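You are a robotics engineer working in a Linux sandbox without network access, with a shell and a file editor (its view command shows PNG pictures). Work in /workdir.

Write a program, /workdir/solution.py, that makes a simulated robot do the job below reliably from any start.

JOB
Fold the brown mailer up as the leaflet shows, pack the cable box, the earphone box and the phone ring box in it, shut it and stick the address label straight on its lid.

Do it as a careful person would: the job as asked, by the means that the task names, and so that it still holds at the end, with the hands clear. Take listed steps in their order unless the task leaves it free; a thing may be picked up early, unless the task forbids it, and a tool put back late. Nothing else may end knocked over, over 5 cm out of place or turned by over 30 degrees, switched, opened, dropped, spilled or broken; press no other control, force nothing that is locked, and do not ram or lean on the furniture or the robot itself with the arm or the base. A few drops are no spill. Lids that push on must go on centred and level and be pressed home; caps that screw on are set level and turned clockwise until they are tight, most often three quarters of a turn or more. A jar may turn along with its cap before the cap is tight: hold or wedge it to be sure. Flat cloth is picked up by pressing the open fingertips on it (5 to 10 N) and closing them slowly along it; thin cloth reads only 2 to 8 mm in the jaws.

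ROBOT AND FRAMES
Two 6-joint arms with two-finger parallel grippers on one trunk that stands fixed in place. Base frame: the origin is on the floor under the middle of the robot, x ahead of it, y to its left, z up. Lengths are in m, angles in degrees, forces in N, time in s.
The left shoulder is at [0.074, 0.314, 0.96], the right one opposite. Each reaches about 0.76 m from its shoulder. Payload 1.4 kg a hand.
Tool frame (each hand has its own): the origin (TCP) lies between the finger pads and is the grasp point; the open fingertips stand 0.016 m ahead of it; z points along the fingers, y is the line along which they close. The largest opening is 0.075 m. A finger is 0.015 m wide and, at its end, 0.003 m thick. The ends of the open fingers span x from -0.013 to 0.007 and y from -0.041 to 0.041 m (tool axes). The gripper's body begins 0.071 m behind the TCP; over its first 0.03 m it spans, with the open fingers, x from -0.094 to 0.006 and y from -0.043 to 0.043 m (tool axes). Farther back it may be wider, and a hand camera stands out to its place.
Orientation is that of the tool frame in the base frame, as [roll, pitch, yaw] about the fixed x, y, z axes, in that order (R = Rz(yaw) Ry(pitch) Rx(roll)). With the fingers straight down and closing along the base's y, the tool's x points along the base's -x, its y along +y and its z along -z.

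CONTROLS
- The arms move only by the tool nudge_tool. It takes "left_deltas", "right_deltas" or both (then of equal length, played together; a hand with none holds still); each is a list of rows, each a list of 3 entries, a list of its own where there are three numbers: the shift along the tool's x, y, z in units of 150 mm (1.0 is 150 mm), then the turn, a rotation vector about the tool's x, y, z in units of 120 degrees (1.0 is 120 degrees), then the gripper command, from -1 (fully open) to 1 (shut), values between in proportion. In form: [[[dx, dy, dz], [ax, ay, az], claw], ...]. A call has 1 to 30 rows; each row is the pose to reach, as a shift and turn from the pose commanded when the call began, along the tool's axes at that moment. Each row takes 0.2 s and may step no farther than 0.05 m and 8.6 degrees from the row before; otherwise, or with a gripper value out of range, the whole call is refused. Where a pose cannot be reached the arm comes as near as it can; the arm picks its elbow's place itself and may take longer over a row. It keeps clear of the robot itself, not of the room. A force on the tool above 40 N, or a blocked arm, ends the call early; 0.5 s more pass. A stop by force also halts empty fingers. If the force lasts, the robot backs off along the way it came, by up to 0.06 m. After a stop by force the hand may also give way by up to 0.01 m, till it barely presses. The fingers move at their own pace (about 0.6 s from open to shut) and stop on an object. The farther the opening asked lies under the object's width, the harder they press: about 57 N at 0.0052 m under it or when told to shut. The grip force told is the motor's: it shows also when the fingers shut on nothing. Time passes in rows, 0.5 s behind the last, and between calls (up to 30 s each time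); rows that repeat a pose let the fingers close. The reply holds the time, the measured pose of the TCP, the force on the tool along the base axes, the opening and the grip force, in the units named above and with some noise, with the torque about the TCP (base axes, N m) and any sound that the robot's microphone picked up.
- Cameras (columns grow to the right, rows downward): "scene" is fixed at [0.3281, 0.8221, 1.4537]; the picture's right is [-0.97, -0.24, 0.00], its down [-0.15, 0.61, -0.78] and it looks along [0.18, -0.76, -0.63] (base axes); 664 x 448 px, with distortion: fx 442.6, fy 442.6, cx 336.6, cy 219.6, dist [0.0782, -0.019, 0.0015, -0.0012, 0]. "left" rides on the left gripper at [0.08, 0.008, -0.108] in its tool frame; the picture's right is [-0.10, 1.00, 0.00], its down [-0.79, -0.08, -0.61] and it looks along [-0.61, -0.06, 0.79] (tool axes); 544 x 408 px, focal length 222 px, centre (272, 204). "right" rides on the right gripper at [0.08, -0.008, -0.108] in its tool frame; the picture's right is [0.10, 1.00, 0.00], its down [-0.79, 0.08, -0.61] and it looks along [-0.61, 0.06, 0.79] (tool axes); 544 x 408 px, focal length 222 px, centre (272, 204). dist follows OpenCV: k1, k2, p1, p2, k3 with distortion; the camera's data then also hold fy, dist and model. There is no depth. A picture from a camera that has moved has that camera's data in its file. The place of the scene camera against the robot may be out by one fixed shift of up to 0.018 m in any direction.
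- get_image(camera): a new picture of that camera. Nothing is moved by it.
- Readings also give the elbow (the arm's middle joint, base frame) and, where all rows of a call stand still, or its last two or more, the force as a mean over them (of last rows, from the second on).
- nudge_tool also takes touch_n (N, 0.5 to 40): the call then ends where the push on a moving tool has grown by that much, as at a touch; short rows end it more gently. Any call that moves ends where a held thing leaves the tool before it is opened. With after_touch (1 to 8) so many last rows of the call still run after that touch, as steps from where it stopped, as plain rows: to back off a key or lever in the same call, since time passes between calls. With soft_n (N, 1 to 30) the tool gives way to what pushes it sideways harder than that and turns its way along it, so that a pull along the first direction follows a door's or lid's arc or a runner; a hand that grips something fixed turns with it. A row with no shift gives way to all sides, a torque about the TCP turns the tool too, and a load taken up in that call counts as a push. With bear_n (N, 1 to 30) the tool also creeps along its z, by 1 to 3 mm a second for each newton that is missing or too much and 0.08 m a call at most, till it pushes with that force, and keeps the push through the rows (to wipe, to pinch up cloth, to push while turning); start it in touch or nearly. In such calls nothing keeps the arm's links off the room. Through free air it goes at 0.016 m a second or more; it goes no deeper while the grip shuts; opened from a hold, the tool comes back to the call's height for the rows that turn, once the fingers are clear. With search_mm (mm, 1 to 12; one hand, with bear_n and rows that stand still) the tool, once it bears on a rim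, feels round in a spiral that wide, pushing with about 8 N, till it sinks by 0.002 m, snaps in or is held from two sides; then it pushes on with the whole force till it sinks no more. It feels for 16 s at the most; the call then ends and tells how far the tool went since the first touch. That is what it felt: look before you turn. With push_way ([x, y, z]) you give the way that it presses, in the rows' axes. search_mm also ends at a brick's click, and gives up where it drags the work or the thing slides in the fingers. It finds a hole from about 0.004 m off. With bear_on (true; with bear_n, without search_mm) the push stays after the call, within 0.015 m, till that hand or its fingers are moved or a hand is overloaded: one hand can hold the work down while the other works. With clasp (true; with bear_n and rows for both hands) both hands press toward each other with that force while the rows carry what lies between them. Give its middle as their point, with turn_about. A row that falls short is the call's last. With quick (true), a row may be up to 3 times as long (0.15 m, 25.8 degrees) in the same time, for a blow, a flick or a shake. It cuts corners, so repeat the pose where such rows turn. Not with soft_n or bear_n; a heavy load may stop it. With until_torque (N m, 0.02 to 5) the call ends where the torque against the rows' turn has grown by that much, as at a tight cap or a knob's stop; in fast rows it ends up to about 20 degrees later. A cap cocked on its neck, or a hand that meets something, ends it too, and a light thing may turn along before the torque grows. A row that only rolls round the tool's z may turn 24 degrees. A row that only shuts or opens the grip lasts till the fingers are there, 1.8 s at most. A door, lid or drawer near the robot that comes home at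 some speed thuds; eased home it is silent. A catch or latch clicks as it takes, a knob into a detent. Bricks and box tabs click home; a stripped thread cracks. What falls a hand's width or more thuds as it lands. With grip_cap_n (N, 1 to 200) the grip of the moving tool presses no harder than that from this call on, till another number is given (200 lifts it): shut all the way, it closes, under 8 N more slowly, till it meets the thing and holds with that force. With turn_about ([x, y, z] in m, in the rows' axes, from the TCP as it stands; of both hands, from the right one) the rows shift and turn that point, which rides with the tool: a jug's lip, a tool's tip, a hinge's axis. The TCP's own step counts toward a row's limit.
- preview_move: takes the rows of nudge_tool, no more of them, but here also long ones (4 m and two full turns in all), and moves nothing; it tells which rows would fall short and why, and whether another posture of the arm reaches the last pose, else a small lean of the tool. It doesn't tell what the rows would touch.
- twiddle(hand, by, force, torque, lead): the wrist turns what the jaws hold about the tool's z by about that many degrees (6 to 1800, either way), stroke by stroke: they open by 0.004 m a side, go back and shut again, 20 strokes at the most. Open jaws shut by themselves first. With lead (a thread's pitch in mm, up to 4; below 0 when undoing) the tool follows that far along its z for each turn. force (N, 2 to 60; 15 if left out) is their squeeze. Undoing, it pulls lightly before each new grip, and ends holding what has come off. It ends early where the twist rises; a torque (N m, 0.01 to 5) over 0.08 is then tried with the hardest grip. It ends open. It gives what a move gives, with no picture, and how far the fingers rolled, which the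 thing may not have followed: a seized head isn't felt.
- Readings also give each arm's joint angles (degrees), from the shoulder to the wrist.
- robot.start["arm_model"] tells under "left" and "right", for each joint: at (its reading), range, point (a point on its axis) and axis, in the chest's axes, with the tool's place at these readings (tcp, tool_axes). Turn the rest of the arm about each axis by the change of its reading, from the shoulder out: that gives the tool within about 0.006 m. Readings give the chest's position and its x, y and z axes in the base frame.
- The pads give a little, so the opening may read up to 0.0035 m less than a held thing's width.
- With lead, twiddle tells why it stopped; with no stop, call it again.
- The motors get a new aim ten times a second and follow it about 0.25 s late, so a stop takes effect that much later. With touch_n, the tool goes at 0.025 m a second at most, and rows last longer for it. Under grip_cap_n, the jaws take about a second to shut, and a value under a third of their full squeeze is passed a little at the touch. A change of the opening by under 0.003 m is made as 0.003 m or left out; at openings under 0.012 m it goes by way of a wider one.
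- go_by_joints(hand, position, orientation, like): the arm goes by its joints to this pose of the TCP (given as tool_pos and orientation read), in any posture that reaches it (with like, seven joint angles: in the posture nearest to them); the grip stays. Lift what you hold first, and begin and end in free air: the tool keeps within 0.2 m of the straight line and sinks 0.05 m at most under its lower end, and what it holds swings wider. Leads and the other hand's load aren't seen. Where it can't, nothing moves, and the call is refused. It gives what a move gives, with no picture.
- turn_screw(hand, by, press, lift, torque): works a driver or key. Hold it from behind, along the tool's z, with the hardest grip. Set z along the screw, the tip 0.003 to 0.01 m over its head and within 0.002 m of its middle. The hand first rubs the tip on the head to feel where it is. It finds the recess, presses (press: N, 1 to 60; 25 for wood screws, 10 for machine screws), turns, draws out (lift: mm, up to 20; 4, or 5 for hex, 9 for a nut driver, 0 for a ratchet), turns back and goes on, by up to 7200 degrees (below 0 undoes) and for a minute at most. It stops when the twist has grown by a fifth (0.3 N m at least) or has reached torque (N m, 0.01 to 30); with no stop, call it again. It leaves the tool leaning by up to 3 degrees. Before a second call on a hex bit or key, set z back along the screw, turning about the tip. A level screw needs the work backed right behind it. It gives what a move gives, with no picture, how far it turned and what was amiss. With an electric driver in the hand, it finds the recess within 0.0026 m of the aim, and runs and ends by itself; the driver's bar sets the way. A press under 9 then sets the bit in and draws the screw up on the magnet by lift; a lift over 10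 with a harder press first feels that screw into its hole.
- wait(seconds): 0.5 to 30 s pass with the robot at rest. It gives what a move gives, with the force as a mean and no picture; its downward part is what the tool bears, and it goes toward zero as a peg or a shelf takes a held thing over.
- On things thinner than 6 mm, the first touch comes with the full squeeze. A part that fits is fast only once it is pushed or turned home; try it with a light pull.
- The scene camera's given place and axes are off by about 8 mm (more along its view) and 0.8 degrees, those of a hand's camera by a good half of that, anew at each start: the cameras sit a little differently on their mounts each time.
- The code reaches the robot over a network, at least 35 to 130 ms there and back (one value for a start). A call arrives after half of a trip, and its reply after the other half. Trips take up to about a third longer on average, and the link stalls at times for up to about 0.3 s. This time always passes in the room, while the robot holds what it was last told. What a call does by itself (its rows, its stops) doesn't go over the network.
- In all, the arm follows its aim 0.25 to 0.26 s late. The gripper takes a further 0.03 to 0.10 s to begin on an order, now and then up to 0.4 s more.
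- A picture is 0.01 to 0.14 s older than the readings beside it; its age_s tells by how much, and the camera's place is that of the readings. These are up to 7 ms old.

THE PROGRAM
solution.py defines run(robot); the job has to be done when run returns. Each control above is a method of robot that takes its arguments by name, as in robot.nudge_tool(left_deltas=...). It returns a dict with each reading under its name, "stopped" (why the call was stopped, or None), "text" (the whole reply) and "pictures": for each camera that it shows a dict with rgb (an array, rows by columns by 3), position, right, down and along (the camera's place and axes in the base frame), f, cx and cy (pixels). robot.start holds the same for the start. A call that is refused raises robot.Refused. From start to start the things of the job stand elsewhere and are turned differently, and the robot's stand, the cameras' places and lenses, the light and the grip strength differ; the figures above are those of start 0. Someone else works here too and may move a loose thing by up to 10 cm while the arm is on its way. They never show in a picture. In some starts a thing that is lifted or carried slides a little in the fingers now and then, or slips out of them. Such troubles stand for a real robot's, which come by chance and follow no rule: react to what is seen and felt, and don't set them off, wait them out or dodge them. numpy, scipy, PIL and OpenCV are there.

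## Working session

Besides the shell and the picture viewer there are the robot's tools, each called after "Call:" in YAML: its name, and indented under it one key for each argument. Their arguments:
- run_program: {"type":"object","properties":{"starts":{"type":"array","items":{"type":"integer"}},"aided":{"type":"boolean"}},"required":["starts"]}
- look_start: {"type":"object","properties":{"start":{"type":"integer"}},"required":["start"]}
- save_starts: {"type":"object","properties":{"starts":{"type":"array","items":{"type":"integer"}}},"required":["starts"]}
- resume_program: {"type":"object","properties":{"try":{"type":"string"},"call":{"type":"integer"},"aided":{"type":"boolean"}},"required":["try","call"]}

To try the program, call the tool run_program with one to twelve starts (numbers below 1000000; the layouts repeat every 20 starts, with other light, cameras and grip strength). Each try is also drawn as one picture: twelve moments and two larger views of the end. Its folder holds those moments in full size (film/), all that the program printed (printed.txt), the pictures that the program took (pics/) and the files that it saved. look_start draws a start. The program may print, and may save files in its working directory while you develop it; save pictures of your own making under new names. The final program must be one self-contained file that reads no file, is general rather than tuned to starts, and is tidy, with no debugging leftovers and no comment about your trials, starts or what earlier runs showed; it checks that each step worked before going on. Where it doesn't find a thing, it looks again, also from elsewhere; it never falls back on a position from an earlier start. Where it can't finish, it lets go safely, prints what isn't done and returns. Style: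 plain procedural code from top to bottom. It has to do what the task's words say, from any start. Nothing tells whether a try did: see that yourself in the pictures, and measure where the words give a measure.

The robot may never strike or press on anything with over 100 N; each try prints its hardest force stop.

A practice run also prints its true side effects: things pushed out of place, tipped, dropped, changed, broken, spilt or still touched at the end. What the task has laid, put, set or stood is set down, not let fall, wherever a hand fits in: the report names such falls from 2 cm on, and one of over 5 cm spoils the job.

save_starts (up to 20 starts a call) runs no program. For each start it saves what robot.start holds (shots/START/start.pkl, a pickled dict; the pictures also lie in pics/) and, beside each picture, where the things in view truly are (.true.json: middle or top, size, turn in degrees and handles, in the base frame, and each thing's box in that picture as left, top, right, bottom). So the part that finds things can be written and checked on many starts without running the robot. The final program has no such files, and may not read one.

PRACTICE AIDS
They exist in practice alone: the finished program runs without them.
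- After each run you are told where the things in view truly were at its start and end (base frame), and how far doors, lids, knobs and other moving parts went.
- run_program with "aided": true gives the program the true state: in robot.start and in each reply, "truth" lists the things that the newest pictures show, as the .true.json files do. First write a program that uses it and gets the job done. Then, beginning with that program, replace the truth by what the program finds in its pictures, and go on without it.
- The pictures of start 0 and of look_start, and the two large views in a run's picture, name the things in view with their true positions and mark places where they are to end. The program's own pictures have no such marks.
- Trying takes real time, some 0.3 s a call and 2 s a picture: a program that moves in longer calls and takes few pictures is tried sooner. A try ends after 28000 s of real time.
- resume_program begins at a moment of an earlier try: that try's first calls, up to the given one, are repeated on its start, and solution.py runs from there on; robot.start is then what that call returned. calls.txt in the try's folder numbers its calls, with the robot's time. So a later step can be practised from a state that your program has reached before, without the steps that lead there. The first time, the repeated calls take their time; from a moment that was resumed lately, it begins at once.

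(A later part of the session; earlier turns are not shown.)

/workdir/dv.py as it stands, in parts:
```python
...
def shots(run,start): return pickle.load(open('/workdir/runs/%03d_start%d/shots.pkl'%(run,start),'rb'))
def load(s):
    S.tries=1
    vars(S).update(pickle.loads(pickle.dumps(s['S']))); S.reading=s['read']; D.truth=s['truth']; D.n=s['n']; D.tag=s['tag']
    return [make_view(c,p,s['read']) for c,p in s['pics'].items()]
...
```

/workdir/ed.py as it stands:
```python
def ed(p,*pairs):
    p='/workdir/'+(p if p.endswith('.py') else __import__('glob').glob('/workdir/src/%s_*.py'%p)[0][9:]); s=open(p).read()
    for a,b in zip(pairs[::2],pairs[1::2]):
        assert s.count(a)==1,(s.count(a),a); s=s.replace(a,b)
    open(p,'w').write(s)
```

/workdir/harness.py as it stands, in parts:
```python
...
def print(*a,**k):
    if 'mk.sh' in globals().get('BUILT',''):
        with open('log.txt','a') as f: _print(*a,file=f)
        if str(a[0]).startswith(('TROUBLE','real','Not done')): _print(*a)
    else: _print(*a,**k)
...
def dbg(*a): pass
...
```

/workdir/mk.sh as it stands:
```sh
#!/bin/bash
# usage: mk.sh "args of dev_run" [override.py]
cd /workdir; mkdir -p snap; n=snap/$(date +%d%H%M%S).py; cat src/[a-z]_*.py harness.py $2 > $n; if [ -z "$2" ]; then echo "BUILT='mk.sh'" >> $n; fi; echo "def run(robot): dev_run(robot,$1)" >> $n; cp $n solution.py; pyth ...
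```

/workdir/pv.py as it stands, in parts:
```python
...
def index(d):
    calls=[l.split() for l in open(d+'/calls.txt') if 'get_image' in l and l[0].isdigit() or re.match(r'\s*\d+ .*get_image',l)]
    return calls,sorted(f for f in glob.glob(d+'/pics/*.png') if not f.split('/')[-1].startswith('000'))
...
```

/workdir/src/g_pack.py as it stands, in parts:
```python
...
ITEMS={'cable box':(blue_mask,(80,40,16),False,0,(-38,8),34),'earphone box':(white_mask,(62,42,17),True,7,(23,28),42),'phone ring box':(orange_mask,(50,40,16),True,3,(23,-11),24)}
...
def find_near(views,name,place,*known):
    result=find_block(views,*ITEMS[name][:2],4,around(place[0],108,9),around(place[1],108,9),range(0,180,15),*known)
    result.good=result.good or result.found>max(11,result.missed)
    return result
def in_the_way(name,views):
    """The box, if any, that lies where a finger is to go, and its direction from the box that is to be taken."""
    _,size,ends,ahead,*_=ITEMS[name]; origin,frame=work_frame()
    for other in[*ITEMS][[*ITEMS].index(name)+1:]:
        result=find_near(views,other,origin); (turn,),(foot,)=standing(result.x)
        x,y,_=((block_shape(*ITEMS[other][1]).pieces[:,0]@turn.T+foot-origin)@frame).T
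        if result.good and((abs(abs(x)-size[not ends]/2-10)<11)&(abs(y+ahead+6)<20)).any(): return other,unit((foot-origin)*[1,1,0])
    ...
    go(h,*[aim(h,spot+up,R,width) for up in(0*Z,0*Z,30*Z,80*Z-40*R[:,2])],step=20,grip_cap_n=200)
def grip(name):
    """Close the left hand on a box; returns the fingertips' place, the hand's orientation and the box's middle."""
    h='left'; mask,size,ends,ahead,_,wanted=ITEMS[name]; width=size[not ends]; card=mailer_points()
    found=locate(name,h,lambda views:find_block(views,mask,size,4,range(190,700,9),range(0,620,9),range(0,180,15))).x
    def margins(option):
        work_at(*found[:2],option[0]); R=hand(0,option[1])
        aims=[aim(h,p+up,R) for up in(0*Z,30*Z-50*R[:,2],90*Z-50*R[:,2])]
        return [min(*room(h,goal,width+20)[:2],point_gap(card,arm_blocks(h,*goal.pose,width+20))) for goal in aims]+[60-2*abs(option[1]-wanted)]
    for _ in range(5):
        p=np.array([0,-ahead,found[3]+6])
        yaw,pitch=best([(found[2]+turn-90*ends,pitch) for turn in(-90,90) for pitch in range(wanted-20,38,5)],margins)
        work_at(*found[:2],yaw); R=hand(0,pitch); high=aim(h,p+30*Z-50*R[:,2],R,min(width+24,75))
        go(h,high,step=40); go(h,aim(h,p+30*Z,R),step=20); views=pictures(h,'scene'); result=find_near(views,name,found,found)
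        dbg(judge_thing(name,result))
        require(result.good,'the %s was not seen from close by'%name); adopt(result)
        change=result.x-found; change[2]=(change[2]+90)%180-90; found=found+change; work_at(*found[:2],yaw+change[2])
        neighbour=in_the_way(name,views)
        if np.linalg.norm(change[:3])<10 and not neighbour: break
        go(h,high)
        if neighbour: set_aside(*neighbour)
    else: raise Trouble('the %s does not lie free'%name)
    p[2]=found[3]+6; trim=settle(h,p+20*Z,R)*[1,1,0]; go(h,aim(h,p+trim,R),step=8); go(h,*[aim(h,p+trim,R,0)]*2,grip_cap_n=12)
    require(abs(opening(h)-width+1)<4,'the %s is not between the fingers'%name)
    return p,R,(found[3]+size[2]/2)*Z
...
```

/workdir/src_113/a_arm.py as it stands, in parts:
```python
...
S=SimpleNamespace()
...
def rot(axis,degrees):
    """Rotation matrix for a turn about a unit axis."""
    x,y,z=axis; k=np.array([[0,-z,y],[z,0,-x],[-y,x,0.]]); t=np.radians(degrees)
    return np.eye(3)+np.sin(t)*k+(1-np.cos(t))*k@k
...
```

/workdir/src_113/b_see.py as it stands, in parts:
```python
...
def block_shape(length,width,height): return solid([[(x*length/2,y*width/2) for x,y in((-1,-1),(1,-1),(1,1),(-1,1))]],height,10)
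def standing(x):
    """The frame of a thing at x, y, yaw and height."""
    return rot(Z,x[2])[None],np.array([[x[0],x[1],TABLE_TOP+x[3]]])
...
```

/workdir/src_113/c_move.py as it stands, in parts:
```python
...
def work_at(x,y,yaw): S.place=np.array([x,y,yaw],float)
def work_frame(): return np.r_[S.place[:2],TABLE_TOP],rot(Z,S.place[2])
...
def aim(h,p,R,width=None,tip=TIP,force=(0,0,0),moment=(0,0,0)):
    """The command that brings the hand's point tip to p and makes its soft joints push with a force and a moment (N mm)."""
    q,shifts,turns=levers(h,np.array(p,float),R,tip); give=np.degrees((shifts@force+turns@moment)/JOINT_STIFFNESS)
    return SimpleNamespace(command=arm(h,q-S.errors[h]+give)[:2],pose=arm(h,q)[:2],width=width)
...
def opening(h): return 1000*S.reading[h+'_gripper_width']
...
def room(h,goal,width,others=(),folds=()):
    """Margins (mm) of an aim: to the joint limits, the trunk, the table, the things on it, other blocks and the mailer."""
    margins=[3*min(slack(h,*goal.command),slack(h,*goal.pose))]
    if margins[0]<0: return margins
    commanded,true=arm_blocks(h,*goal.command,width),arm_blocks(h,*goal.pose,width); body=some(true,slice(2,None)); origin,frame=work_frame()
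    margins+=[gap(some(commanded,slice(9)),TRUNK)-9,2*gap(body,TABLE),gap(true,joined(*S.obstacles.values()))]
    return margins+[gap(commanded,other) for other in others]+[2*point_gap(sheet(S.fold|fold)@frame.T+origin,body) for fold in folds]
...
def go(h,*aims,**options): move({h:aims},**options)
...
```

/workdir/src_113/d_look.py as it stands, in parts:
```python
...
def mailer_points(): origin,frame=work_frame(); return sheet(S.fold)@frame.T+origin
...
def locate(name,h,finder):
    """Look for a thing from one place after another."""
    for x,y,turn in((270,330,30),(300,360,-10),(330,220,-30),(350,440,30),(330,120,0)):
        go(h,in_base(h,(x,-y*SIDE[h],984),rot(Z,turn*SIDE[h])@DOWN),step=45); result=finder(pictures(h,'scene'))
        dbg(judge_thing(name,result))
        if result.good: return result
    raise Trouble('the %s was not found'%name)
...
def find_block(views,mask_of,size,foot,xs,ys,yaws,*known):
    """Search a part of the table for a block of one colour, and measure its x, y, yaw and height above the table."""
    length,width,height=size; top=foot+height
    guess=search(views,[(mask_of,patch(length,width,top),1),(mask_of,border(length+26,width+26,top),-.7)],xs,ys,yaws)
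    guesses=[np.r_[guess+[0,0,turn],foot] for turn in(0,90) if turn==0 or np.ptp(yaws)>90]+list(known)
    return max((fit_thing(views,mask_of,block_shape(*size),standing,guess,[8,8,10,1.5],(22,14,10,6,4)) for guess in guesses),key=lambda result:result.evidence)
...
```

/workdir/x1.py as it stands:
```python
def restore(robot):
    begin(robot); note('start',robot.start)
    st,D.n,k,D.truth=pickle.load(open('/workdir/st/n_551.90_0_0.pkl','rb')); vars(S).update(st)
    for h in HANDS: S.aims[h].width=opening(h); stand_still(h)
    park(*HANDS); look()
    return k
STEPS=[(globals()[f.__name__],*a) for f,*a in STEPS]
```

Call:
resume_program:
  try: "113_start409"
  call: 657
  aided: true

```text
start 409: the program ran to its end; ended at 797 s after 266 calls; force stops 0; side effects: ob tray was pushed out of place; picture: runs/120_start409/film.png
truly, at the start (base frame, m): brown mailer middle [0.324, -0.079, 0.751], turned -93.0 degrees; cable box middle [0.395, 0.192, 0.762], turned -175.0 degrees; brown mailer inside top [0.328, -0.079, 0.753], turned -93.0 degrees; earphone box middle [0.392, 0.27, 0.762], turned 177.0 degrees; phone ring box middle [0.39, 0.348, 0.762], turned -172.0 degrees; address label middle [0.411, -0.415, 0.825], turned -90.0 degrees; brown mailer right outer wall middle [0.317, -0.196, 0.751], turned to -0.0 degrees (shut 90.0, open 0.0); picking tray middle [0.392, 0.27, 0.757], turned -178.0 degrees; brown mailer right front ear middle [0.239, -0.182, 0.751], turned to -0.0 degrees (shut 90.0, open 0.0); brown mailer front wall middle [0.244, -0.074, 0.751], turned to 0.0 degrees (shut 90.0, open 0.0); brown mailer left inner wall middle [0.334, 0.102, 0.751], turned to -0.0 degrees (shut 90.0, open 0.0); brown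 mailer right wall top middle [0.315, -0.229, 0.751], turned to -0.0 degrees (shut 90.0, open 0.0); brown mailer right back ear middle [0.397, -0.191, 0.751], turned to 0.0 degrees (shut 90.0, open 0.0); brown mailer back wall middle [0.404, -0.084, 0.751], turned to -0.0 degrees (shut 90.0, open 0.0); brown mailer left wall top middle [0.332, 0.071, 0.751], turned to -0.0 degrees (shut 90.0, open 0.0); brown mailer right inner wall middle [0.313, -0.26, 0.751], turned to -0.0 degrees (shut 90.0, open 0.0)
truly, at the end (base frame, m): brown mailer middle [0.407, -0.069, 0.751], turned -99.0 degrees; cable box middle [0.485, 0.304, 0.762], turned 173.0 degrees; brown mailer inside top [0.411, -0.07, 0.753], turned -99.0 degrees; earphone box middle [0.513, 0.343, 0.762], turned 174.0 degrees; phone ring box middle [0.483, 0.47, 0.762], turned -180.0 degrees; address label middle [0.411, -0.415, 0.825], turned -90.0 degrees; brown mailer right lid wing middle [0.443, -0.174, 0.86], turned to -1.3 degrees (shut 90.0, open 0.0); brown mailer right wall top middle [0.394, -0.153, 0.809], turned to 94.0 degrees (shut 90.0, open 0.0); label feeder middle [0.455, -0.415, 0.787], turned -90.0 degrees; brown mailer right outer wall middle [0.393, -0.157, 0.781], turned to 89.5 degrees (shut 90.0, open 0.0); brown mailer right inner wall middle [0.394, -0.15, 0.781], turned to 85.3 degrees (shut 90.0, open 0.0); brown mailer tuck flap middle [0.457, -0.077, 0.935], turned to 0.9 degrees (shut 90.0, open 0.0); picking tray middle [0.477, 0.393, 0.757], turned 174.0 degrees; brown mailer lid middle [0.457, -0.077, 0.859], turned to -0.9 degrees (shut 90.0, open 0.0); brown mailer front wall middle [0.356, -0.062, 0.78], turned to 90.5 degrees (shut 90.0, open 0.0); right drawer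 of the table middle [0.398, -0.39, 0.655], slid to 0.0 (shut 0.0, open 0.31)
truly, parts that move: brown mailer right outer wall turns from 90 (shut) to 0 (open) degrees: -0 at the start, -0 to 89.5 on the way, 89.5 at the end; brown mailer right front ear turns from 90 (shut) to 0 (open) degrees: -0 at the start, -0 to -0 on the way, -0 at the end; brown mailer front wall turns from 90 (shut) to 0 (open) degrees: 0 at the start, 0 to 90.5 on the way, 90.5 at the end; brown mailer left inner wall turns from 90 (shut) to 0 (open) degrees: -0 at the start, -0 to 94.3 on the way, 94.3 at the end; brown mailer right wall top turns from 90 (shut) to 0 (open) degrees: -0 at the start, -0 to 94 on the way, 94 at the end; brown mailer right back ear turns from 90 (shut) to 0 (open) degrees: 0 at the start, 0 to 0 on the way, 0 at the end; brown mailer back wall turns from 90 (shut) to 0 (open) degrees: -0 at the start, -0 to 90.5 on the way, 90.5 at the end; brown mailer left wall top turns from 90 (shut) to 0 (open) degrees: -0 at the start, -0 to 85 on the way, 85 at the end
-244   -8] tilt 0 BAD
  9 cable box 56/0 [414 201  -4   5] e [-4 -5 -3] tilt 0 
  10 cable box 30/0 [415 202  -3   4] e [-3 -4 -2] tilt 0 
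  11 earphone box 42/6 [442 244  -1   4] e [-2 -4 -1] tilt 0 
  12 earphone box 38/4 [441 246  -2   6] e [-3 -2 -2] tilt 0 
   set aside earphone box [0.5 0.8 0. ]
  13 cable box 24/1 [424 222 177   4] e [-3 -4 -1] tilt 0 
  14 earphone box 39/6 [451 262  -1   4] e [-2 -4  0] tilt 0 
  15 earphone box 39/3 [451 265  -3   5] e [-2 -1 -2] tilt 0 
   set aside earphone box [0.6 0.8 0. ]
  16 cable box 25/0 [434 239  -4   4] e [-4 -2  0] tilt 0 
  17 earphone box 33/6 [463 277  -3   4] e [-2 -4  0] tilt 0 
  18 earphone box 40/3 [462 279  -5   5] e [-3 -2 -2] tilt 0 
   set aside earphone box [0.6 0.8 0. ]
  19 cable box 25/0 [446 255  -6   4] e [-2 -3 -1] tilt 0 
  20 earphone box 28/6 [474 293 176   4] e [-1 -4  0] tilt 0 
  21 earphone box 36/7 [473 294 175   5] e [-2 -3 -1] tilt 0 
   set aside earphone box [0.7 0.8 0. ]
  22 cable box 27/0 [458 269  -6   4] e [-2 -5 -1] tilt 0 
  23 earphone box 20/6 [486 309 176   4] e [-2 -4  0] tilt 0 BAD
  24 earphone box 50/6 [486 309  -4   4] e [-2 -4  0] tilt 0 
  25 earphone box 39/5 [486 311  -6   5] e [-2 -2 -2] tilt 0 
   set aside earphone box [0.6 0.8 0. ]
pack, try 2: left hand would fall short: row 7, 8, 9 (row 7: joint 6 at its end (1 is at the shoulder); short by 0.018 m and 1.0 degrees; no clear posture reaches the last pose from here; it does with the tool turned by [15.0, -2.0, 1.0] degrees about the base axes).
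   snag ['pack:907', 'pick:898', 'grip:891', 'set_aside:871']
   peek 26 snag [407 -69 -99] z751 tilt 0
   sync [-0. -1. -1.] [-1.  0. -0.]
  28 cable box 0/26 [414 -39  -9   3] e [ -59 -330   -3] tilt 0 BAD
  29 cable box 49/0 [469 285 172   5] e [-4 -6 -2] tilt 0 
  30 cable box 37/0 [470 285  -8   3] e [-3 -6 -2] tilt 0 
  31 earphone box 24/6 [500 325  -3   4] e [-1 -5  2] tilt 0 
  32 earphone box 38/4 [499 329 172   6] e [-2 -1 -3] tilt 0 
   set aside earphone box [0.6 0.8 0. ]
pack, try 3: left hand would fall short: row 5, 6, 7, 8, 9 (row 5: joint 6 at its end (1 is at the shoulder); short by 0.009 m and 1.0 degrees; no clear posture reaches the last pose from here; it does with the tool turned by [15.0, -3.0, 1.0] degrees about the base axes).
   snag ['pack:907', 'pick:898', 'grip:891', 'set_aside:871']
   peek 33 snag [407 -69 -99] z751 tilt 0
TROUBLE 15 pack did not work ['attempt']
   sync [-3. -2. -1.] [-1.  0. -0.]
real 263 s, began 03:15:10
```

```bash
cd /workdir && head -20 runs/120_start409/printed.txt; ls runs/120_start409/pics | head -60; cat src/e_hold.py | head -80
```

```text
  0 restore 161/1 [407 -69 -99] e [-7 -5  0] front=90(+4) back=91(-2) ro=90(+1) rt=94(-9) ri=85(+10) 
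== 15 pack cable box call 607 t 594
  1 cable box 38/0 [406 182  -1   5] e [-5 -4 -1] tilt 0 
  2 cable box 29/2 [407 183  -1   4] e [-4 -3 -1] tilt 0 
  3 earphone box 46/2 [433 227   0   4] e [-2 -2  0] tilt 0 
  4 earphone box 36/2 [432 229  -1   6] e [-3  0 -1] tilt 0 
   set aside earphone box [0.5 0.9 0. ]
  5 cable box 11/15 [410 214  18   4] e [-8  8 19] tilt 0 BAD
pack, try 1: the cable box was not seen from close by.
   snag ['pack:907', 'pick:898', 'grip:886', 'require:372']
   peek 6 snag [407 -69 -99] z751 tilt 0
   sync [-2.  2.  1.] [-1.  0.  1.]
  8 cable box 0/26 [414 -38  -9   3] e [  -4 -244   -8] tilt 0 BAD
  9 cable box 56/0 [414 201  -4   5] e [-4 -5 -3] tilt 0 
  10 cable box 30/0 [415 202  -3   4] e [-3 -4 -2] tilt 0 
  11 earphone box 42/6 [442 244  -1   4] e [-2 -4 -1] tilt 0 
  12 earphone box 38/4 [441 246  -2   6] e [-3 -2 -2] tilt 0 
   set aside earphone box [0.5 0.8 0. ]
  13 cable box 24/1 [424 222 177   4] e [-3 -4 -1] tilt 0 
  14 earphone box 39/6 [451 262  -1   4] e [-2 -4  0] tilt 0 
703_left.json
703_left.png
704_right.json
704_right.png
705_scene.json
705_scene.png
709_left.json
709_left.png
710_scene.json
710_scene.png
715_left.json
715_left.png
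716_scene.json
716_scene.png
721_left.json
721_left.png
722_scene.json
722_scene.png
727_left.json
727_left.png
728_scene.json
728_scene.png
745_left.json
745_left.png
746_scene.json
746_scene.png
747_scene.json
747_scene.png
752_left.json
752_left.png
753_right.json
753_right.png
754_scene.json
754_scene.png
755_left.json
755_left.png
756_scene.json
756_scene.png
759_left.json
759_left.png
760_scene.json
760_scene.png
765_left.json
765_left.png
766_scene.json
766_scene.png
771_left.json
771_left.png
772_scene.json
772_scene.png
777_left.json
777_left.png
778_scene.json
778_scene.png
795_left.json
795_left.png
796_scene.json
796_scene.png
801_left.json
801_left.png
"## Touching and holding the mailer"
def frames_at(fold): return panel_frames(S.fold|fold)
def on(name,x,y,z=1.5,fold={}):
    """A point of a panel, given as it lies in the flat mailer."""
    R,t=frames_at(fold)[name]
    return R@(x,y,z)+t
def touch(h,name,spot,fold,R,push,width=0,tip=TIP,away=0,drag=0,face=1):
    """The aim that lays a finger against a panel's outside (or inside, face -1) at the given folds, and pushes."""
    S.stirred|=fold; axes,origin=frames_at(fold)[name]; out=-face*axes[:,2]; p=axes@(*spot,0)+origin+np.arange(50)[:,None]*out
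    fingers=np.vstack([(FINGER+width/2*Y)*[1,k,1] for k in(-1,1) if k*tip[1]>=0]); local=(p[:,None]+(fingers-tip)@R.T-origin)@axes
    free=np.argmin(((face*(local[...,2]-1.5)>-1.5)&(outside(local,name)<0)).any(1))
    return aim(h,p[free]+away*out,R,width,tip,drag-push*out)
def pin(h,spots,push,pull,path,folds,moment=0*Z,high=90,headings=(0,45,90)):
    """Press the card to the table at a spot (x, y, opening) that is clear of the other hand's path and of the folds to come."""
    s=SIDE[h]; others=[arm_blocks(OTHER[h],*goal.command,0) for goal in path if slack(OTHER[h],*goal.command)>-20]; force=(*pull,-push)
    options=[(np.array([x,y,3.]),hand(heading*s,pitch),width) for x,y,width in spots for heading in headings for pitch in(5,10,15,25,35)]
    p,R,width=best(options,lambda o:room(h,aim(h,o[0],o[1],force=force),o[2],others,folds)+[o[2]-47])
    go(h,aim(h,p+high*Z-50*R[:,2]*[1,1,0],R,width),aim(h,p+12*Z,R),step=40); go(h,aim(h,p,R,force=-3*Z),step=4)
    go(h,aim(h,where(h)[0],R,force=force,moment=moment),step=12)
def unpin(h):
    p,R=where(h); go(h,aim(h,p+3*Z,R),aim(h,p+80*Z-50*R[:,2]*[1,1,0],R),step=25)
def note_grip(h,name):
    """Remember how the hand sits on the panel that it holds."""
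    (p,R),(axes,origin)=where(h,PAD),frames_at({})[name]; S.grips[h]=name,(p-origin)@axes,axes.T@R
def holding(h,fold={},force=(0,0,0),moment=(0,0,0)):
    """The aim that keeps the hand's hold on its panel at the given folds."""
    S.stirred|={name:fold[name] for name in fold if name not in('up','roll')}; name,p,R=S.grips[h]; axes,origin=frames_at(fold)[name]
    return aim(h,axes@p+origin,axes@R,None,PAD,force,moment)
def wall_grip(h,width,back=0,fold={}):
    """The aim at which a hand takes the front wall near its own end."""
    s=SIDE[h]; z=rot(Z,38*s)@Y; x=-s*np.cross(Z,z); R=frames_at(fold)['front'][0]@np.array([x,np.cross(z,x),z]).T
    return aim(h,on('front',50*s,-96,1.5,fold)-back*R[:,2],R,width,PAD)
def take_wall(h):
    """Pinch the front wall; where it leans far out, the closing fingers draw it up."""
    if h in S.grips: return
    lean=max(69-S.fold['front']-S.fold['rock'],0); width=min(50+lean,75)
    go(h,wall_grip(h,width,70,{'front':S.fold['front']+lean}),step=25); look(); S.fold['front']+=lean
    go(h,wall_grip(h,width,55),wall_grip(h,width),step=25); go(h,*[wall_grip(h,0)]*3,grip_cap_n=200)
    require(1.2<opening(h)<5,'the front wall is not between the fingers')
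    axes,origin=frames_at({})['front']; p,R=wall_grip(h,0).pose; base,frame=work_frame()
    S.grips[h]='front',((p+R@PAD-base)@frame-origin)@axes,(frame@axes).T@R
def free_wall(h):
    if h in S.grips:
        del S.grips[h]; p,R=where(h); go(h,*[aim(h,p,R,40)]*2,aim(h,p-75*R[:,2],R),step=20)
        if not S.grips and not S.locked: S.fold['front']=S.stirred['front']=55
```

View /workdir/runs/120_start409/film.png

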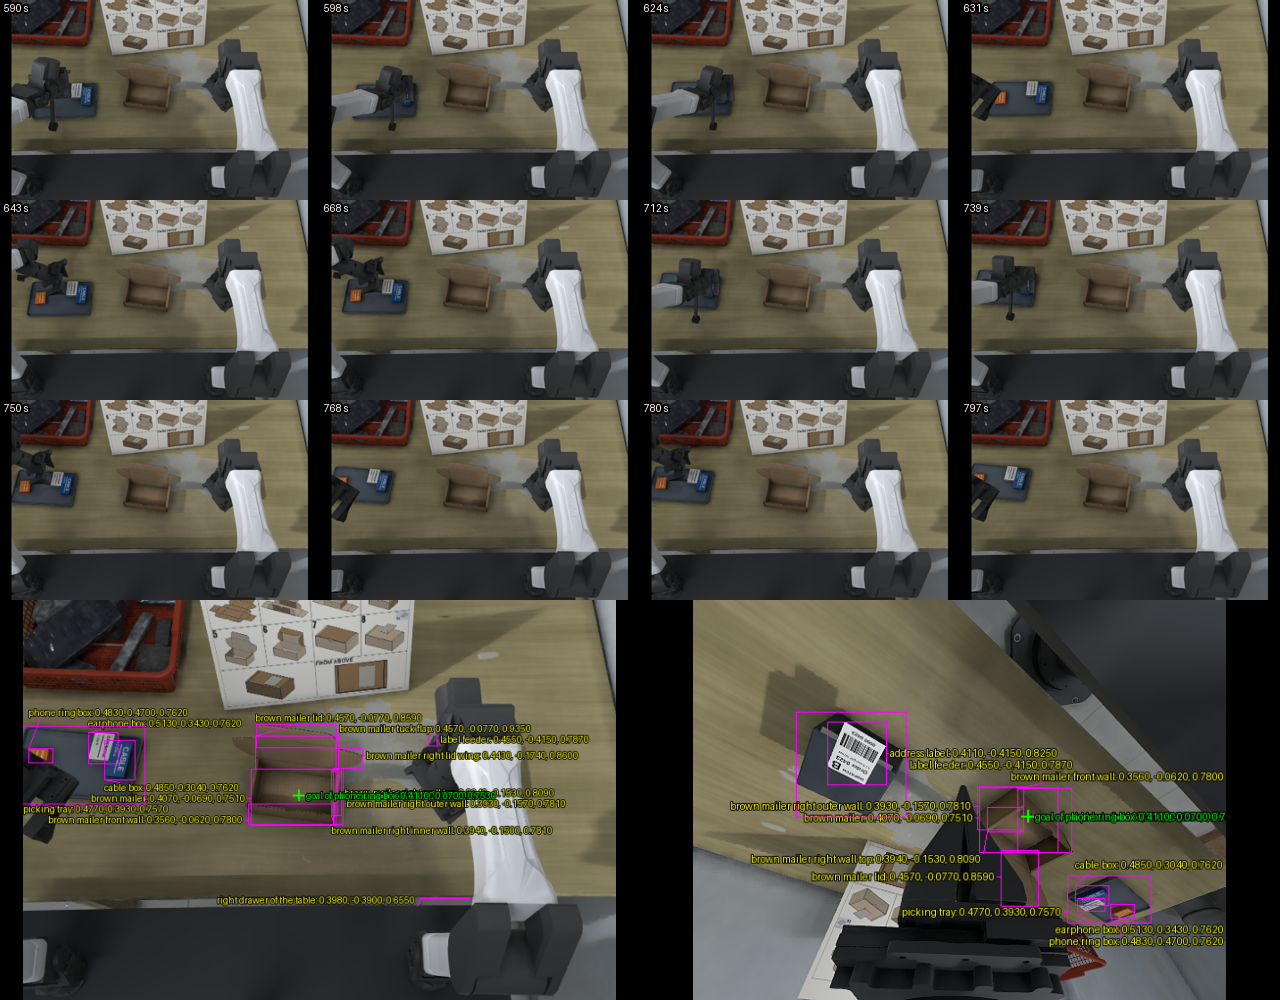

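```bash
cd /workdir && grep -n "tray" src/*.py | cut -c1-260; python3 - <<'E'
from ed import ed
s=open('src/g_pack.py').read()
a=s.index('def in_the_way'); b=s.index('def grip(name)')
new='''def locate_box(name): return locate(name,'left',lambda views:find_block(views,*ITEMS[name][:2],4,range(190,700,9),range(0,620,9),range(0,180,15))).x
def packed_after(name): return [*ITEMS][[*ITEMS].index(name)+1:]
def in_the_way(name,views):
    """The box, if any, that lies where a finger is to go."""
    _,size,ends,ahead,*_=ITEMS[name]; origin,frame=work_frame()
    for other in packed_after(name):
        result=find_near(views,other,origin); (turn,),(foot,)=standing(result.x)
        x,y,_=((block_shape(*ITEMS[other][1]).pieces[:,0]@turn.T+foot-origin)@frame).T
        if result.good and((abs(abs(x)-size[not ends]/2-10)<11)&(abs(y+ahead+6)<20)).any(): return other
def set_aside(name,wanted):
    """Lift a box away from the wanted one and stand it where the tray has most room."""
    h='left'; gaps={wanted:64}|{other:46 for other in packed_after(wanted) if other!=name}
    places={other:locate_box(other)[:2] for other in gaps}; x,y,yaw,_=locate('tray',h,find_tray).x
    spots=[np.array([x,y,0])+along*rot(Z,yaw)@X for along in range(-85,86,5)]
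    spot=max(spots,key=lambda spot:min(np.linalg.norm(spot[:2]-places[other])-gaps[other] for other in gaps))
    p,R,_=grip(name); origin,frame=work_frame(); goal=p+(spot-origin)*[1,1,0]@frame; width=min(opening(h)+10,75)
    dbg(print('   set aside',name,spot))
    go(h,aim(h,p+25*Z,R),aim(h,goal+25*Z,R),step=20); go(h,aim(h,goal,R),step=8)
    go(h,*[aim(h,goal+up,R,width) for up in(0*Z,0*Z,30*Z,80*Z-40*R[:,2])],step=20,grip_cap_n=200)
'''
open('src/g_pack.py','w').write(s[:a]+new+s[b:])
ed('g',"""    h='left'; mask,size,ends,ahead,_,wanted=ITEMS[name]; width=size[not ends]; card=mailer_points()
    found=locate(name,h,lambda views:find_block(views,mask,size,4,range(190,700,9),range(0,620,9),range(0,180,15))).x
""","""    h='left'; _,size,ends,ahead,_,wanted=ITEMS[name]; width=size[not ends]; card=mailer_points(); found=locate_box(name)
""","set_aside(*neighbour)","set_aside(neighbour,name)")
E
sed -n 1,200p src/c_move.py
```

```text
src/b_see.py:133:"# How far each camera error may stray between two looks; the joints have some play."
src/b_see.py:218:    """The dark, bluish grey of the tray and the feeder."""
src/d_look.py:72:def find_tray(views):
src/f_walls.py:20:    note_obstacle('tray',standing(locate('tray','left',find_tray).x),-127,127,-77,77,0,21)
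src/f_walls.py:71:    """Take the mailer to the place where it is worked on, if it has strayed from there."""
src/g_pack.py:5:    """Stand the box where it can be packed, far enough from the tray for the hand to work there."""
src/g_pack.py:7:    centres,axes,halves=S.obstacles['tray']
src/g_pack.py:50:    """Lift a box out of the tray; returns its middle and its axes in the tool frame."""
"## Moving"
def call(name,**arguments):
    try: reply=getattr(S.robot,name)(**arguments)
    except S.robot.Refused as error: raise Trouble('%s was refused: %s'%(name,error))
    if 'left_tool_pos' in reply: S.reading=reply
    S.clicked=S.clicked or 'click' in str(reply.get('heard'))
    dbg(note(name,reply))
    return reply
def require(condition,complaint):
    if not condition: raise Trouble(complaint)
def rest(seconds):
    stopped=call('wait',seconds=seconds)['stopped']
    if stopped:
        for h in HANDS: stand_still(h)
        raise Trouble('a hand gave way: %s'%stopped)
def work_at(x,y,yaw): S.place=np.array([x,y,yaw],float)
def work_frame(): return np.r_[S.place[:2],TABLE_TOP],rot(Z,S.place[2])
def hand(heading=0,pitch=0,lean=0):
    """Orientation of a hand that points down and closes along X, then pitched to point back, leant and turned."""
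    return rot(Z,90+heading)@rot(X,lean)@rot(Y,-pitch)@DOWN
def fingertip(side,width): return TIP+side*width/2*Y
def levers(h,p,R,tip):
    """Joint angles at a pose in the work frame, and how the point tip shifts and turns with each joint."""
    origin,frame=work_frame(); point=origin+frame@p; q=joints(h,point-frame@R@tip,frame@R)
    if q is None: raise Trouble('the %s hand cannot reach its place'%h)
    places,axes=arm(h,q)[2:4]
    return q,np.cross(axes,point-places)@frame,axes@frame
def aim(h,p,R,width=None,tip=TIP,force=(0,0,0),moment=(0,0,0)):
    """The command that brings the hand's point tip to p and makes its soft joints push with a force and a moment (N mm)."""
    q,shifts,turns=levers(h,np.array(p,float),R,tip); give=np.degrees((shifts@force+turns@moment)/JOINT_STIFFNESS)
    return SimpleNamespace(command=arm(h,q-S.errors[h]+give)[:2],pose=arm(h,q)[:2],width=width)
def offset(goal,by):
    """An aim shifted along the base's axes."""
    return SimpleNamespace(command=(goal.command[0]+by,goal.command[1]),pose=(goal.pose[0]+by,goal.pose[1]),width=goal.width)
def compliance(h,p,R,tip):
    shifts=levers(h,p,R,tip)[1]
    return shifts.T/JOINT_STIFFNESS@shifts
def true_pose(h): return arm(h,joints(h,*read_pose(h,S.reading))+S.errors[h])[:2]
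def where(h,tip=TIP):
    """Place of a point of the hand, and the hand's orientation, in the work frame."""
    (p,R),(origin,frame)=true_pose(h),work_frame()
    return (p+R@tip-origin)@frame,frame.T@R
def opening(h): return 1000*S.reading[h+'_gripper_width']
def stand_still(h):
    """Take the hand's measured pose as its command, as the robot does after a stop."""
    pose=read_pose(h,S.reading); S.aims[h]=SimpleNamespace(command=pose,pose=pose,width=S.aims[h].width if h in S.aims else opening(h))
def between(a,b,t):
    turn=Rotation.from_matrix(a[1].T@b[1]).as_rotvec()
    return a[0]+t*(b[0]-a[0]),a[1]@Rotation.from_rotvec(t*turn).as_matrix()
def angle_between(A,B): return np.degrees(np.arccos(np.clip((np.trace(A.T@B)-1)/2,-1,1)))
def rows_along(last,aims,step):
    """Aims in steps short enough for one row each."""
    rows=[]
    for goal in aims:
        (p0,R0),(p1,R1)=last.command,goal.command; n=int(max(np.linalg.norm(p1-p0)/step,angle_between(R0,R1)/7.5))+1
        width=last.width if goal.width is None else goal.width
        rows+=[SimpleNamespace(command=between(last.command,goal.command,k/n),pose=between(last.pose,goal.pose,k/n),width=width) for k in range(1,n+1)]
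        last=rows[-1]
    return rows
def room(h,goal,width,others=(),folds=()):
    """Margins (mm) of an aim: to the joint limits, the trunk, the table, the things on it, other blocks and the mailer."""
    margins=[3*min(slack(h,*goal.command),slack(h,*goal.pose))]
    if margins[0]<0: return margins
    commanded,true=arm_blocks(h,*goal.command,width),arm_blocks(h,*goal.pose,width); body=some(true,slice(2,None)); origin,frame=work_frame()
    margins+=[gap(some(commanded,slice(9)),TRUNK)-9,2*gap(body,TABLE),gap(true,joined(*S.obstacles.values()))]
    return margins+[gap(commanded,other) for other in others]+[2*point_gap(sheet(S.fold|fold)@frame.T+origin,body) for fold in folds]
def best(options,margins):
    """The option whose least margin is the largest."""
    def score(option):
        try: found=margins(option)
        except Trouble: return -999
        return min(found)+.02*np.minimum(found,40).sum()
    return max(options,key=score)
def delta(start,row):
    (p0,R0),(p,R)=start.command,row.command
    return [((p-p0)@R0/150).tolist(),(Rotation.from_matrix(R0.T@R).as_rotvec(degrees=True)/120).tolist(),float(np.clip(1-row.width/37.5,-1,1))]
def checked_deltas(rows,n):
    """The first n rows as the robot takes them; where an arm would touch the trunk, they are edged away from it."""
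    for _ in range(4):
        deltas={h+'_deltas':[delta(S.aims[h],row) for row in rows[h][:n]] for h in rows}
        preview=call('preview_move',**deltas)['text']; short=re.search(r'(left|right) hand would fall short: row (\d+)',preview)
        if 'fall short' not in preview: return deltas
        require(short and 'body' in preview,preview); h,first=short[1],int(short[2])-1
        dbg(print('   edged',preview[:110]))
        rows[h][first:]=[SimpleNamespace(command=(row.command[0]+5*X+3*Z,row.command[1]),pose=row.pose,width=row.width) for row in rows[h][first:]]
    raise Trouble(preview)
def move(paths,step=30,**options):
    """Take one or both hands through their aims."""
    rows={h:rows_along(S.aims[h],aims,step) for h,aims in paths.items()}; restarts=0
    dbg(audit(rows,step))
    while any(rows.values()):
        n=min(30,max(map(len,rows.values())))
        for h in rows:
            rows[h]+=[(rows[h] or[S.aims[h]])[-1]]*(n-len(rows[h]))
            n=next((k for k in range(1,n) if angle_between(S.aims[h].command[1],rows[h][k].command[1])>115),n)
        reply=call('nudge_tool',**checked_deltas(rows,n),**options); stopped=reply['stopped']
        for h in rows: S.aims[h]=rows[h][n-1]
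        if stopped or 'out of reach' in reply['text']:
            idle={h:[S.aims[h]] for h in HANDS if h not in rows}
            for h in HANDS: stand_still(h)
            restarts+=1; require('left the tool' in str(stopped) and restarts<6,'a move was stopped: %s'%stopped); move(idle)
            done=re.search(r'row (\d+)',stopped); n=min(n,int(done.group(1))) if done else n
            rows={h:rows_along(S.aims[h],rows[h][n-1:],step+1) for h in rows}
        else: rows={h:rows[h][n:] for h in rows}
def go(h,*aims,**options): move({h:aims},**options)
def settle(h,p,R,width=None,tip=TIP):
    """Bring the hand to a place in spite of its joints' friction; returns what had to be added to the aim."""
    trim=np.zeros(3)
    for last in(False,False,True):
        go(h,aim(h,p+trim,R,width,tip),step=12); miss=p-where(h,tip)[0]
        if last or np.linalg.norm(miss)<2: return trim
        trim=trim+.8*miss
def in_base(h,p,R,width=None):
    origin,frame=work_frame()
    return aim(h,(p-origin)@frame,frame.T@R,width)
def park(*hands,width=None): move({h:[in_base(h,(270,-330*SIDE[h],984),rot(Z,30*SIDE[h])@DOWN,width)] for h in hands},step=45)
```

```bash
cd /workdir && python3 - <<'E'
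from ed import ed
ed('g',"card=mailer_points(); found=locate_box(name)","card=mailer_points(); home=S.place; found=locate_box(name)",
"if neighbour: set_aside(neighbour,name)","if neighbour: work_at(*home); set_aside(neighbour,name)")
E
./mk.sh 17,True x1.py
```

```text
(no output)
```

Call:
resume_program:
  try: "113_start409"
  call: 657
  aided: true

```text
start 409: the program ran to its end; ended at 813 s after 315 calls; force stops 0; side effects: ob tray was pushed out of place; picture: runs/121_start409/film.png
truly, at the start (base frame, m): brown mailer middle [0.324, -0.079, 0.751], turned -93.0 degrees; cable box middle [0.395, 0.192, 0.762], turned -175.0 degrees; brown mailer inside top [0.328, -0.079, 0.753], turned -93.0 degrees; earphone box middle [0.392, 0.27, 0.762], turned 177.0 degrees; phone ring box middle [0.39, 0.348, 0.762], turned -172.0 degrees; address label middle [0.411, -0.415, 0.825], turned -90.0 degrees; brown mailer right outer wall middle [0.317, -0.196, 0.751], turned to -0.0 degrees (shut 90.0, open 0.0); picking tray middle [0.392, 0.27, 0.757], turned -178.0 degrees; brown mailer right front ear middle [0.239, -0.182, 0.751], turned to -0.0 degrees (shut 90.0, open 0.0); brown mailer front wall middle [0.244, -0.074, 0.751], turned to 0.0 degrees (shut 90.0, open 0.0); brown mailer left inner wall middle [0.334, 0.102, 0.751], turned to -0.0 degrees (shut 90.0, open 0.0); brown mailer right wall top middle [0.315, -0.229, 0.751], turned to -0.0 degrees (shut 90.0, open 0.0); brown mailer right back ear middle [0.397, -0.191, 0.751], turned to 0.0 degrees (shut 90.0, open 0.0); brown mailer back wall middle [0.404, -0.084, 0.751], turned to -0.0 degrees (shut 90.0, open 0.0); brown mailer left wall top middle [0.332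, 0.071, 0.751], turned to -0.0 degrees (shut 90.0, open 0.0); brown mailer right inner wall middle [0.313, -0.26, 0.751], turned to -0.0 degrees (shut 90.0, open 0.0)
truly, at the end (base frame, m): brown mailer middle [0.407, -0.069, 0.751], turned -99.0 degrees; cable box middle [0.224, 0.417, 0.762], turned 179.0 degrees; brown mailer inside top [0.411, -0.07, 0.753], turned -99.0 degrees; earphone box middle [0.246, 0.462, 0.762], turned 179.0 degrees; phone ring box middle [0.207, 0.577, 0.762], turned -175.0 degrees; address label middle [0.411, -0.415, 0.825], turned -90.0 degrees; brown mailer right lid wing middle [0.443, -0.174, 0.86], turned to -1.3 degrees (shut 90.0, open 0.0); brown mailer right wall top middle [0.394, -0.153, 0.809], turned to 94.0 degrees (shut 90.0, open 0.0); label feeder middle [0.455, -0.415, 0.787], turned -90.0 degrees; brown mailer right outer wall middle [0.393, -0.157, 0.781], turned to 89.5 degrees (shut 90.0, open 0.0); brown mailer right inner wall middle [0.394, -0.15, 0.781], turned to 85.3 degrees (shut 90.0, open 0.0); picking tray middle [0.206, 0.499, 0.757], turned 179.0 degrees; brown mailer tuck flap middle [0.457, -0.077, 0.935], turned to 0.9 degrees (shut 90.0, open 0.0); brown mailer lid middle [0.457, -0.077, 0.859], turned to -0.9 degrees (shut 90.0, open 0.0); brown mailer front wall middle [0.356, -0.062, 0.78], turned to 90.5 degrees (shut 90.0, open 0.0); right drawer of the table middle [0.398, -0.39, 0.655], slid to 0.0 (shut 0.0, open 0.31)
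truly, parts that move: brown mailer right outer wall turns from 90 (shut) to 0 (open) degrees: -0 at the start, -0 to 89.5 on the way, 89.5 at the end; brown mailer right front ear turns from 90 (shut) to 0 (open) degrees: -0 at the start, -0 to -0 on the way, -0 at the end; brown mailer front wall turns from 90 (shut) to 0 (open) degrees: 0 at the start, 0 to 90.5 on the way, 90.5 at the end; brown mailer left inner wall turns from 90 (shut) to 0 (open) degrees: -0 at the start, -0 to 94.3 on the way, 94.3 at the end; brown mailer right wall top turns from 90 (shut) to 0 (open) degrees: -0 at the start, -0 to 94 on the way, 94 at the end; brown mailer right back ear turns from 90 (shut) to 0 (open) degrees: 0 at the start, 0 to 0 on the way, 0 at the end; brown mailer back wall turns from 90 (shut) to 0 (open) degrees: -0 at the start, -0 to 90.5 on the way, 90.5 at the end; brown mailer left wall top turns from 90 (shut) to 0 (open) degrees: -0 at the start, -0 to 85 on the way, 85 at the end
ne box 19/5 [354 315  -2   5] e [-4 -2  0] tilt 0 
   set aside earphone box [318.2 363.    0. ]
  20 cable box 30/0 [291 319  -4   4] e [-2 -4 -1] tilt 0 
  21 cable box 55/0 [290 319  -5   6] e [-3 -4 -2] tilt 0 
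  22 phone ring box 20/0 [280 484   5   4] e [-2 -3  1] tilt 0 
  23 tray 111/10 [280 410  88   0] 
  24 earphone box 46/9 [319 360  -2   4] e [-1 -3  0] tilt 0 
  25 earphone box 18/6 [317 364  -3   5] e [-3  1 -1] tilt 0 
   set aside earphone box [279.6 410.2   0. ]
  26 cable box 38/0 [249 362  -4   4] e [-4 -4 -1] tilt 0 
  27 cable box 65/0 [249 362  -5   7] e [-4 -4 -2] tilt 0 
  28 phone ring box 9/12 [663 225 249   4] e [ 420 -305   65] tilt 0 BAD
  29 phone ring box 23/0 [240 527   5   4] e [-3 -3  1] tilt 0 
  30 tray 56/9 [238 454  87   0] 
  31 earphone box 39/9 [278 403  -4   5] e [-2 -4 -2] tilt 0 
  32 earphone box 19/4 [277 408  -2   5] e [-3  1  0] tilt 0 
   set aside earphone box [238.2 453.8   0. ]
pack, try 1: the cable box does not lie free.
   snag ['pack:913', 'pick:904', 'grip:898']
   peek 33 snag [407 -69 -99] z751 tilt 0
   sync [-2. -3.  1.] [-1.  0.  1.]
  35 cable box 0/26 [413 -38  -9   3] e [ 200 -448   -6] tilt 0 BAD
  36 cable box 54/0 [212 407  -3   6] e [-1 -3  0] tilt 0 
  37 cable box 15/6 [212 407  -3   6] e [-1 -3  0] tilt 0 
   edged left hand would fall short: row 3 (row 3: the arm would meet the robot's body; short by 0.004 m and 0.0 degree
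   edged left hand would fall short: row 1, 2 (row 1: the arm would meet the robot's body; short by 0.006 m and 0.0 deg
pack, try 2: the cable box is not between the fingers.
   snag ['pack:913', 'pick:904', 'grip:900', 'require:372']
   peek 38 snag [407 -69 -99] z751 tilt 0
   sync [ 3. -2. -1.] [-1.  0.  0.]
  40 cable box 0/54 [414 -38  -9   3] e [ 197 -455   -8] tilt 0 BAD
  41 cable box 44/0 [215 414  -2   5] e [-2 -3 -1] tilt 0 
  42 cable box 15/5 [213 413   0   4] e [-4 -4  1] tilt 0 
   edged left hand would fall short: row 3 (row 3: the arm would meet the robot's body; short by 0.005 m and 0.0 degree
   edged left hand would fall short: row 3 (row 3: the arm would meet the robot's body; short by 0.003 m and 0.0 degree
   edged left hand would fall short: row 1, 2 (row 1: the arm would meet the robot's body; short by 0.009 m and 0.0 deg
pack, try 3: the cable box slipped out.
   snag ['pack:916', 'require:372']
   peek 43 snag [407 -69 -99] z751 tilt 0
TROUBLE 15 pack did not work ['attempt']
   sync [-1.  0.  1.] [-1. -0.  0.]
real 309 s, began 03:21:20
```

```bash
cd /workdir && head -30 runs/121_start409/printed.txt; head -40 runs/121_start409/trace.txt | cut -c1-90; python3 - <<'E'
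import pickle,cv2,numpy as np
sh=pickle.load(open('runs/121_start409/shots.pkl','rb'))
T=[]
for i in (2,4,5,6,8,9):
    s=sh[i]; print(i,s['tag'],{k:(np.round(np.array(s['truth'][k]['centre'])*1000),s['truth'][k]['yaw'],s['truth'][k].get('size')) for k in('earphone box','cable box','picking tray') if k in s['truth']})
    T.append(s['pics']['left']['rgb'][...,::-1])
im=np.vstack([np.hstack(T[:3]),np.hstack(T[3:])]); cv2.imwrite('v/a.png',(255*(im/255.)**.7).astype(np.uint8))
E
```

```text
  0 restore 161/1 [407 -69 -99] e [-7 -5  0] front=90(+4) back=91(-2) ro=90(+1) rt=94(-9) ri=85(+10) 
== 15 pack cable box call 607 t 594
  1 cable box 38/0 [406 182  -1   5] e [-5 -4 -1] tilt 0 
  2 cable box 29/2 [407 182  -1   5] e [-4 -4 -1] tilt 0 
  3 cable box 56/0 [406 182  -3   5] e [-5 -4 -3] tilt 0 
  4 phone ring box 41/0 [388 346   7   4] e [-3 -3 -1] tilt 0 
  5 tray 138/19 [393 269  91  -1] 
  6 earphone box 45/3 [432 226   0   4] e [-3 -3  0] tilt 0 
  7 earphone box 39/3 [432 228  -1   6] e [-3 -1 -1] tilt 0 
   set aside earphone box [392.6 273.9   0. ]
  8 cable box 30/0 [367 228  -3   4] e [-3 -4 -1] tilt 0 
  9 cable box 56/0 [365 227  -5   5] e [-5 -5 -3] tilt 0 
  10 phone ring box 37/0 [354 393   5   5] e [-2 -2  0] tilt 0 
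  11 tray 130/13 [355 317  88  -1] 
  12 earphone box 42/6 [393 269  -1   4] e [-3 -3  0] tilt 0 
  13 earphone box 37/2 [393 273  -2   6] e [-3  1 -1] tilt 0 
   set aside earphone box [355.1 316.7   0. ]
  14 cable box 33/0 [330 272  -3   4] e [-1 -4  0] tilt 0 
  15 cable box 56/0 [327 272  -5   5] e [-4 -4 -2] tilt 0 
  16 phone ring box 27/0 [318 437   3   4] e [-2 -3 -1] tilt 0 
  17 tray 126/10 [318 363  88  -1] 
  18 earphone box 40/8 [356 313  -2   4] e [-2 -4  0] tilt 0 
  19 earphone box 19/5 [354 315  -2   5] e [-4 -2  0] tilt 0 
   set aside earphone box [318.2 363.    0. ]
  20 cable box 30/0 [291 319  -4   4] e [-2 -4 -1] tilt 0 
  21 cable box 55/0 [290 319  -5   6] e [-3 -4 -2] tilt 0 
  22 phone ring box 20/0 [280 484   5   4] e [-2 -3  1] tilt 0 
  23 tray 111/10 [280 410  88   0] 
  24 earphone box 46/9 [319 360  -2   4] e [-1 -3  0] tilt 0 
  25 earphone box 18/6 [317 364  -3   5] e [-3  1 -1] tilt 0 
603 park:478 l [-380 -191  235] F[0 0 0] w0.0 r [273 -86 233] F[0 0 0] w0.0
607 checkpoint:1198 l [-379 -191  234] F[1 0 0] w0.0 r [274 -86 233] F[0 1 0] w0.0
609 locate:528 l [-379 -190  234] F[ 0 -1  0] w0.0 r [274 -86 233] F[ 0  1 -1] w0.0
613 grip:890 l [ -3 -26  85] F[0 1 0] w63.5 r [ 516 -123  233] F[-1  0 -1] w0.0
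615 grip:890 l [-4 -2 40] F[ 0 -1  0] w63.5 r [ 516 -123  233] F[0 0 0] w0.0
619 grip:896 l [ -2 -28  79] F[ 1  3 -1] w63.5 r [ 515 -128  233] F[0 0 0] w0.0
621 locate:528 l [-379 -193  233] F[ 0  0 -1] w63.5 r [274 -87 233] F[-1 -1  0] w0.0
625 locate:528 l [-379 -193  233] F[-1 -1  0] w63.5 r [274 -87 233] F[0 1 0] w0.0
629 locate:528 l [-379 -193  233] F[ 0  0 -1] w63.5 r [274 -87 233] F[ 0 -1  0] w0.0
633 locate:528 l [-379 -193  233] F[-1 -1  0] w63.5 r [274 -87 233] F[0 0 1] w0.0
637 grip:890 l [  1 -37  80] F[2 0 0] w74.7 r [162 557 233] F[0 0 0] w0.0
639 grip:890 l [-1 -9 44] F[0 0 0] w74.7 r [162 557 233] F[0 0 0] w0.0
643 grip:899 l [ 1 -9 32] F[-1 -1  0] w74.7 r [148 562 233] F[-1  0  0] w0.0
645 grip:899 l [-2 -9 14] F[ 0 -1 -1] w74.7 r [148 562 233] F[0 0 0] w0.0
647 grip:899 l [-1 -9 12] F[0 0 1] w64.2 r [148 562 233] F[0 0 0] w0.0
649 set_aside:877 l [ 40 -53  31] F[-2  0 -2] w64.5 r [148 562 233] F[0 0 0] w0.0
651 set_aside:877 l [ 39 -53  13] F[2 1 1] w64.2 r [148 562 233] F[-1  0  0] w0.0
653 set_aside:878 l [ 41 -77 123] F[0 0 0] w74.1 r [148 562 233] F[ 0 -1  0] w0.0
655 grip:890 l [ -2 -28  82] F[-1 -1  0] w64.2 r [ 515 -128  233] F[1 0 0] w0.0
657 grip:890 l [-2 -1 41] F[0 0 1] w64.2 r [ 516 -128  233] F[0 0 0] w0.0
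661 grip:896 l [46 15 82] F[ 0  2 -1] w64.2 r [562 -72 233] F[0 0 0] w0.0
663 locate:528 l [-381 -190  235] F[0 0 0] w64.2 r [274 -87 233] F[ 0 -1  0] w0.0
667 locate:528 l [-381 -190  235] F[-1 -1  0] w64.2 r [274 -87 233] F[ 1  0 -1] w0.0
671 locate:528 l [-381 -190  235] F[-1  0  0] w64.2 r [274 -87 233] F[0 0 1] w0.0
675 locate:528 l [-381 -190  235] F[0 0 0] w64.2 r [274 -87 233] F[0 0 0] w0.0
679 grip:890 l [  2 -35  83] F[ 1  0 -1] w75.0 r [115 601 233] F[ 0  0 -1] w0.0
681 grip:890 l [ -1 -11  41] F[-1  0  0] w75.0 r [115 601 233] F[0 1 0] w0.0
685 grip:899 l [  1 -11  32] F[0 0 0] w75.0 r [ 99 608 233] F[ 0 -1  0] w0.0
687 grip:899 l [ 1 -8 32] F[0 0 0] w75.0 r [ 99 608 233] F[0 0 0] w0.0
689 grip:899 l [-1 -8 14] F[0 0 1] w75.0 r [ 99 608 233] F[-1 -1  0] w0.0
691 grip:899 l [-1 -6 14] F[ 0 -1  1] w63.5 r [ 99 608 233] F[0 1 0] w0.0
693 set_aside:877 l [ 40 -49  34] F[ 0  1 -2] w63.5 r [ 99 608 233] F[0 0 0] w0.0
695 set_aside:877 l [ 39 -50  14] F[0 0 1] w63.5 r [ 99 608 233] F[ 0 -1  0] w0.0
697 set_aside:878 l [ 39 -70 125] F[2 1 0] w73.5 r [ 99 608 233] F[1 0 0] w0.0
699 grip:890 l [ -2 -21  86] F[ 0 -1  0] w63.5 r [562 -72 233] F[0 0 0] w0.0
701 grip:890 l [-1  0 40] F[0 0 0] w63.5 r [562 -72 233] F[0 1 0] w0.0
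705 grip:896 l [46 17 82] F[0 2 1] w63.5 r [605 -25 233] F[0 0 0] w0.0
707 locate:528 l [-379 -190  234] F[ 0 -2 -1] w63.5 r [274 -87 233] F[1 1 0] w0.0
711 locate:528 l [-379 -190  234] F[0 0 1] w63.5 r [274 -87 233] F[0 0 0] w0.0
715 locate:528 l [-379 -190  234] F[0 0 0] w63.5 r [274 -87 233] F[0 1 0] w0.0
2 grip<pick<pack {'earphone box': (array([435., 229., 762.]), -180.0, [0.062, 0.042, 0.017]), 'cable box': (array([411., 186., 762.]), -180.0, [0.08, 0.04, 0.016]), 'picking tray': (array([393., 271., 757.]), -178.0, [0.15, 0.25, 0.014])}
4 locate<locate_box<set_aside {'earphone box': (array([435., 229., 762.]), -180.0, [0.062, 0.042, 0.017]), 'cable box': (array([411., 186., 762.]), -180.0, [0.08, 0.04, 0.016]), 'picking tray': (array([393., 271., 757.]), -178.0, [0.15, 0.25, 0.014])}
5 locate<set_aside<grip {'earphone box': (array([435., 229., 762.]), -180.0, [0.062, 0.042, 0.017]), 'cable box': (array([411., 186., 762.]), -180.0, [0.08, 0.04, 0.016]), 'picking tray': (array([393., 271., 757.]), -178.0, [0.15, 0.25, 0.014])}
6 locate<locate_box<grip {'earphone box': (array([435., 229., 762.]), -180.0, [0.062, 0.042, 0.017]), 'cable box': (array([411., 186., 762.]), -180.0, [0.08, 0.04, 0.016]), 'picking tray': (array([393., 271., 757.]), -178.0, [0.15, 0.25, 0.014])}
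8 grip<pick<pack {'earphone box': (array([396., 272., 762.]), 179.0, [0.062, 0.042, 0.017]), 'cable box': (array([370., 232., 762.]), 178.0, [0.08, 0.04, 0.016]), 'picking tray': (array([355., 317., 757.]), 179.0, [0.15, 0.25, 0.014])}
9 locate<locate_box<set_aside {'earphone box': (array([396., 272., 762.]), 179.0, [0.062, 0.042, 0.017]), 'cable box': (array([370., 232., 762.]), 178.0, [0.08, 0.04, 0.016]), 'picking tray': (array([355., 317., 757.]), 179.0, [0.15, 0.25, 0.014])}
```

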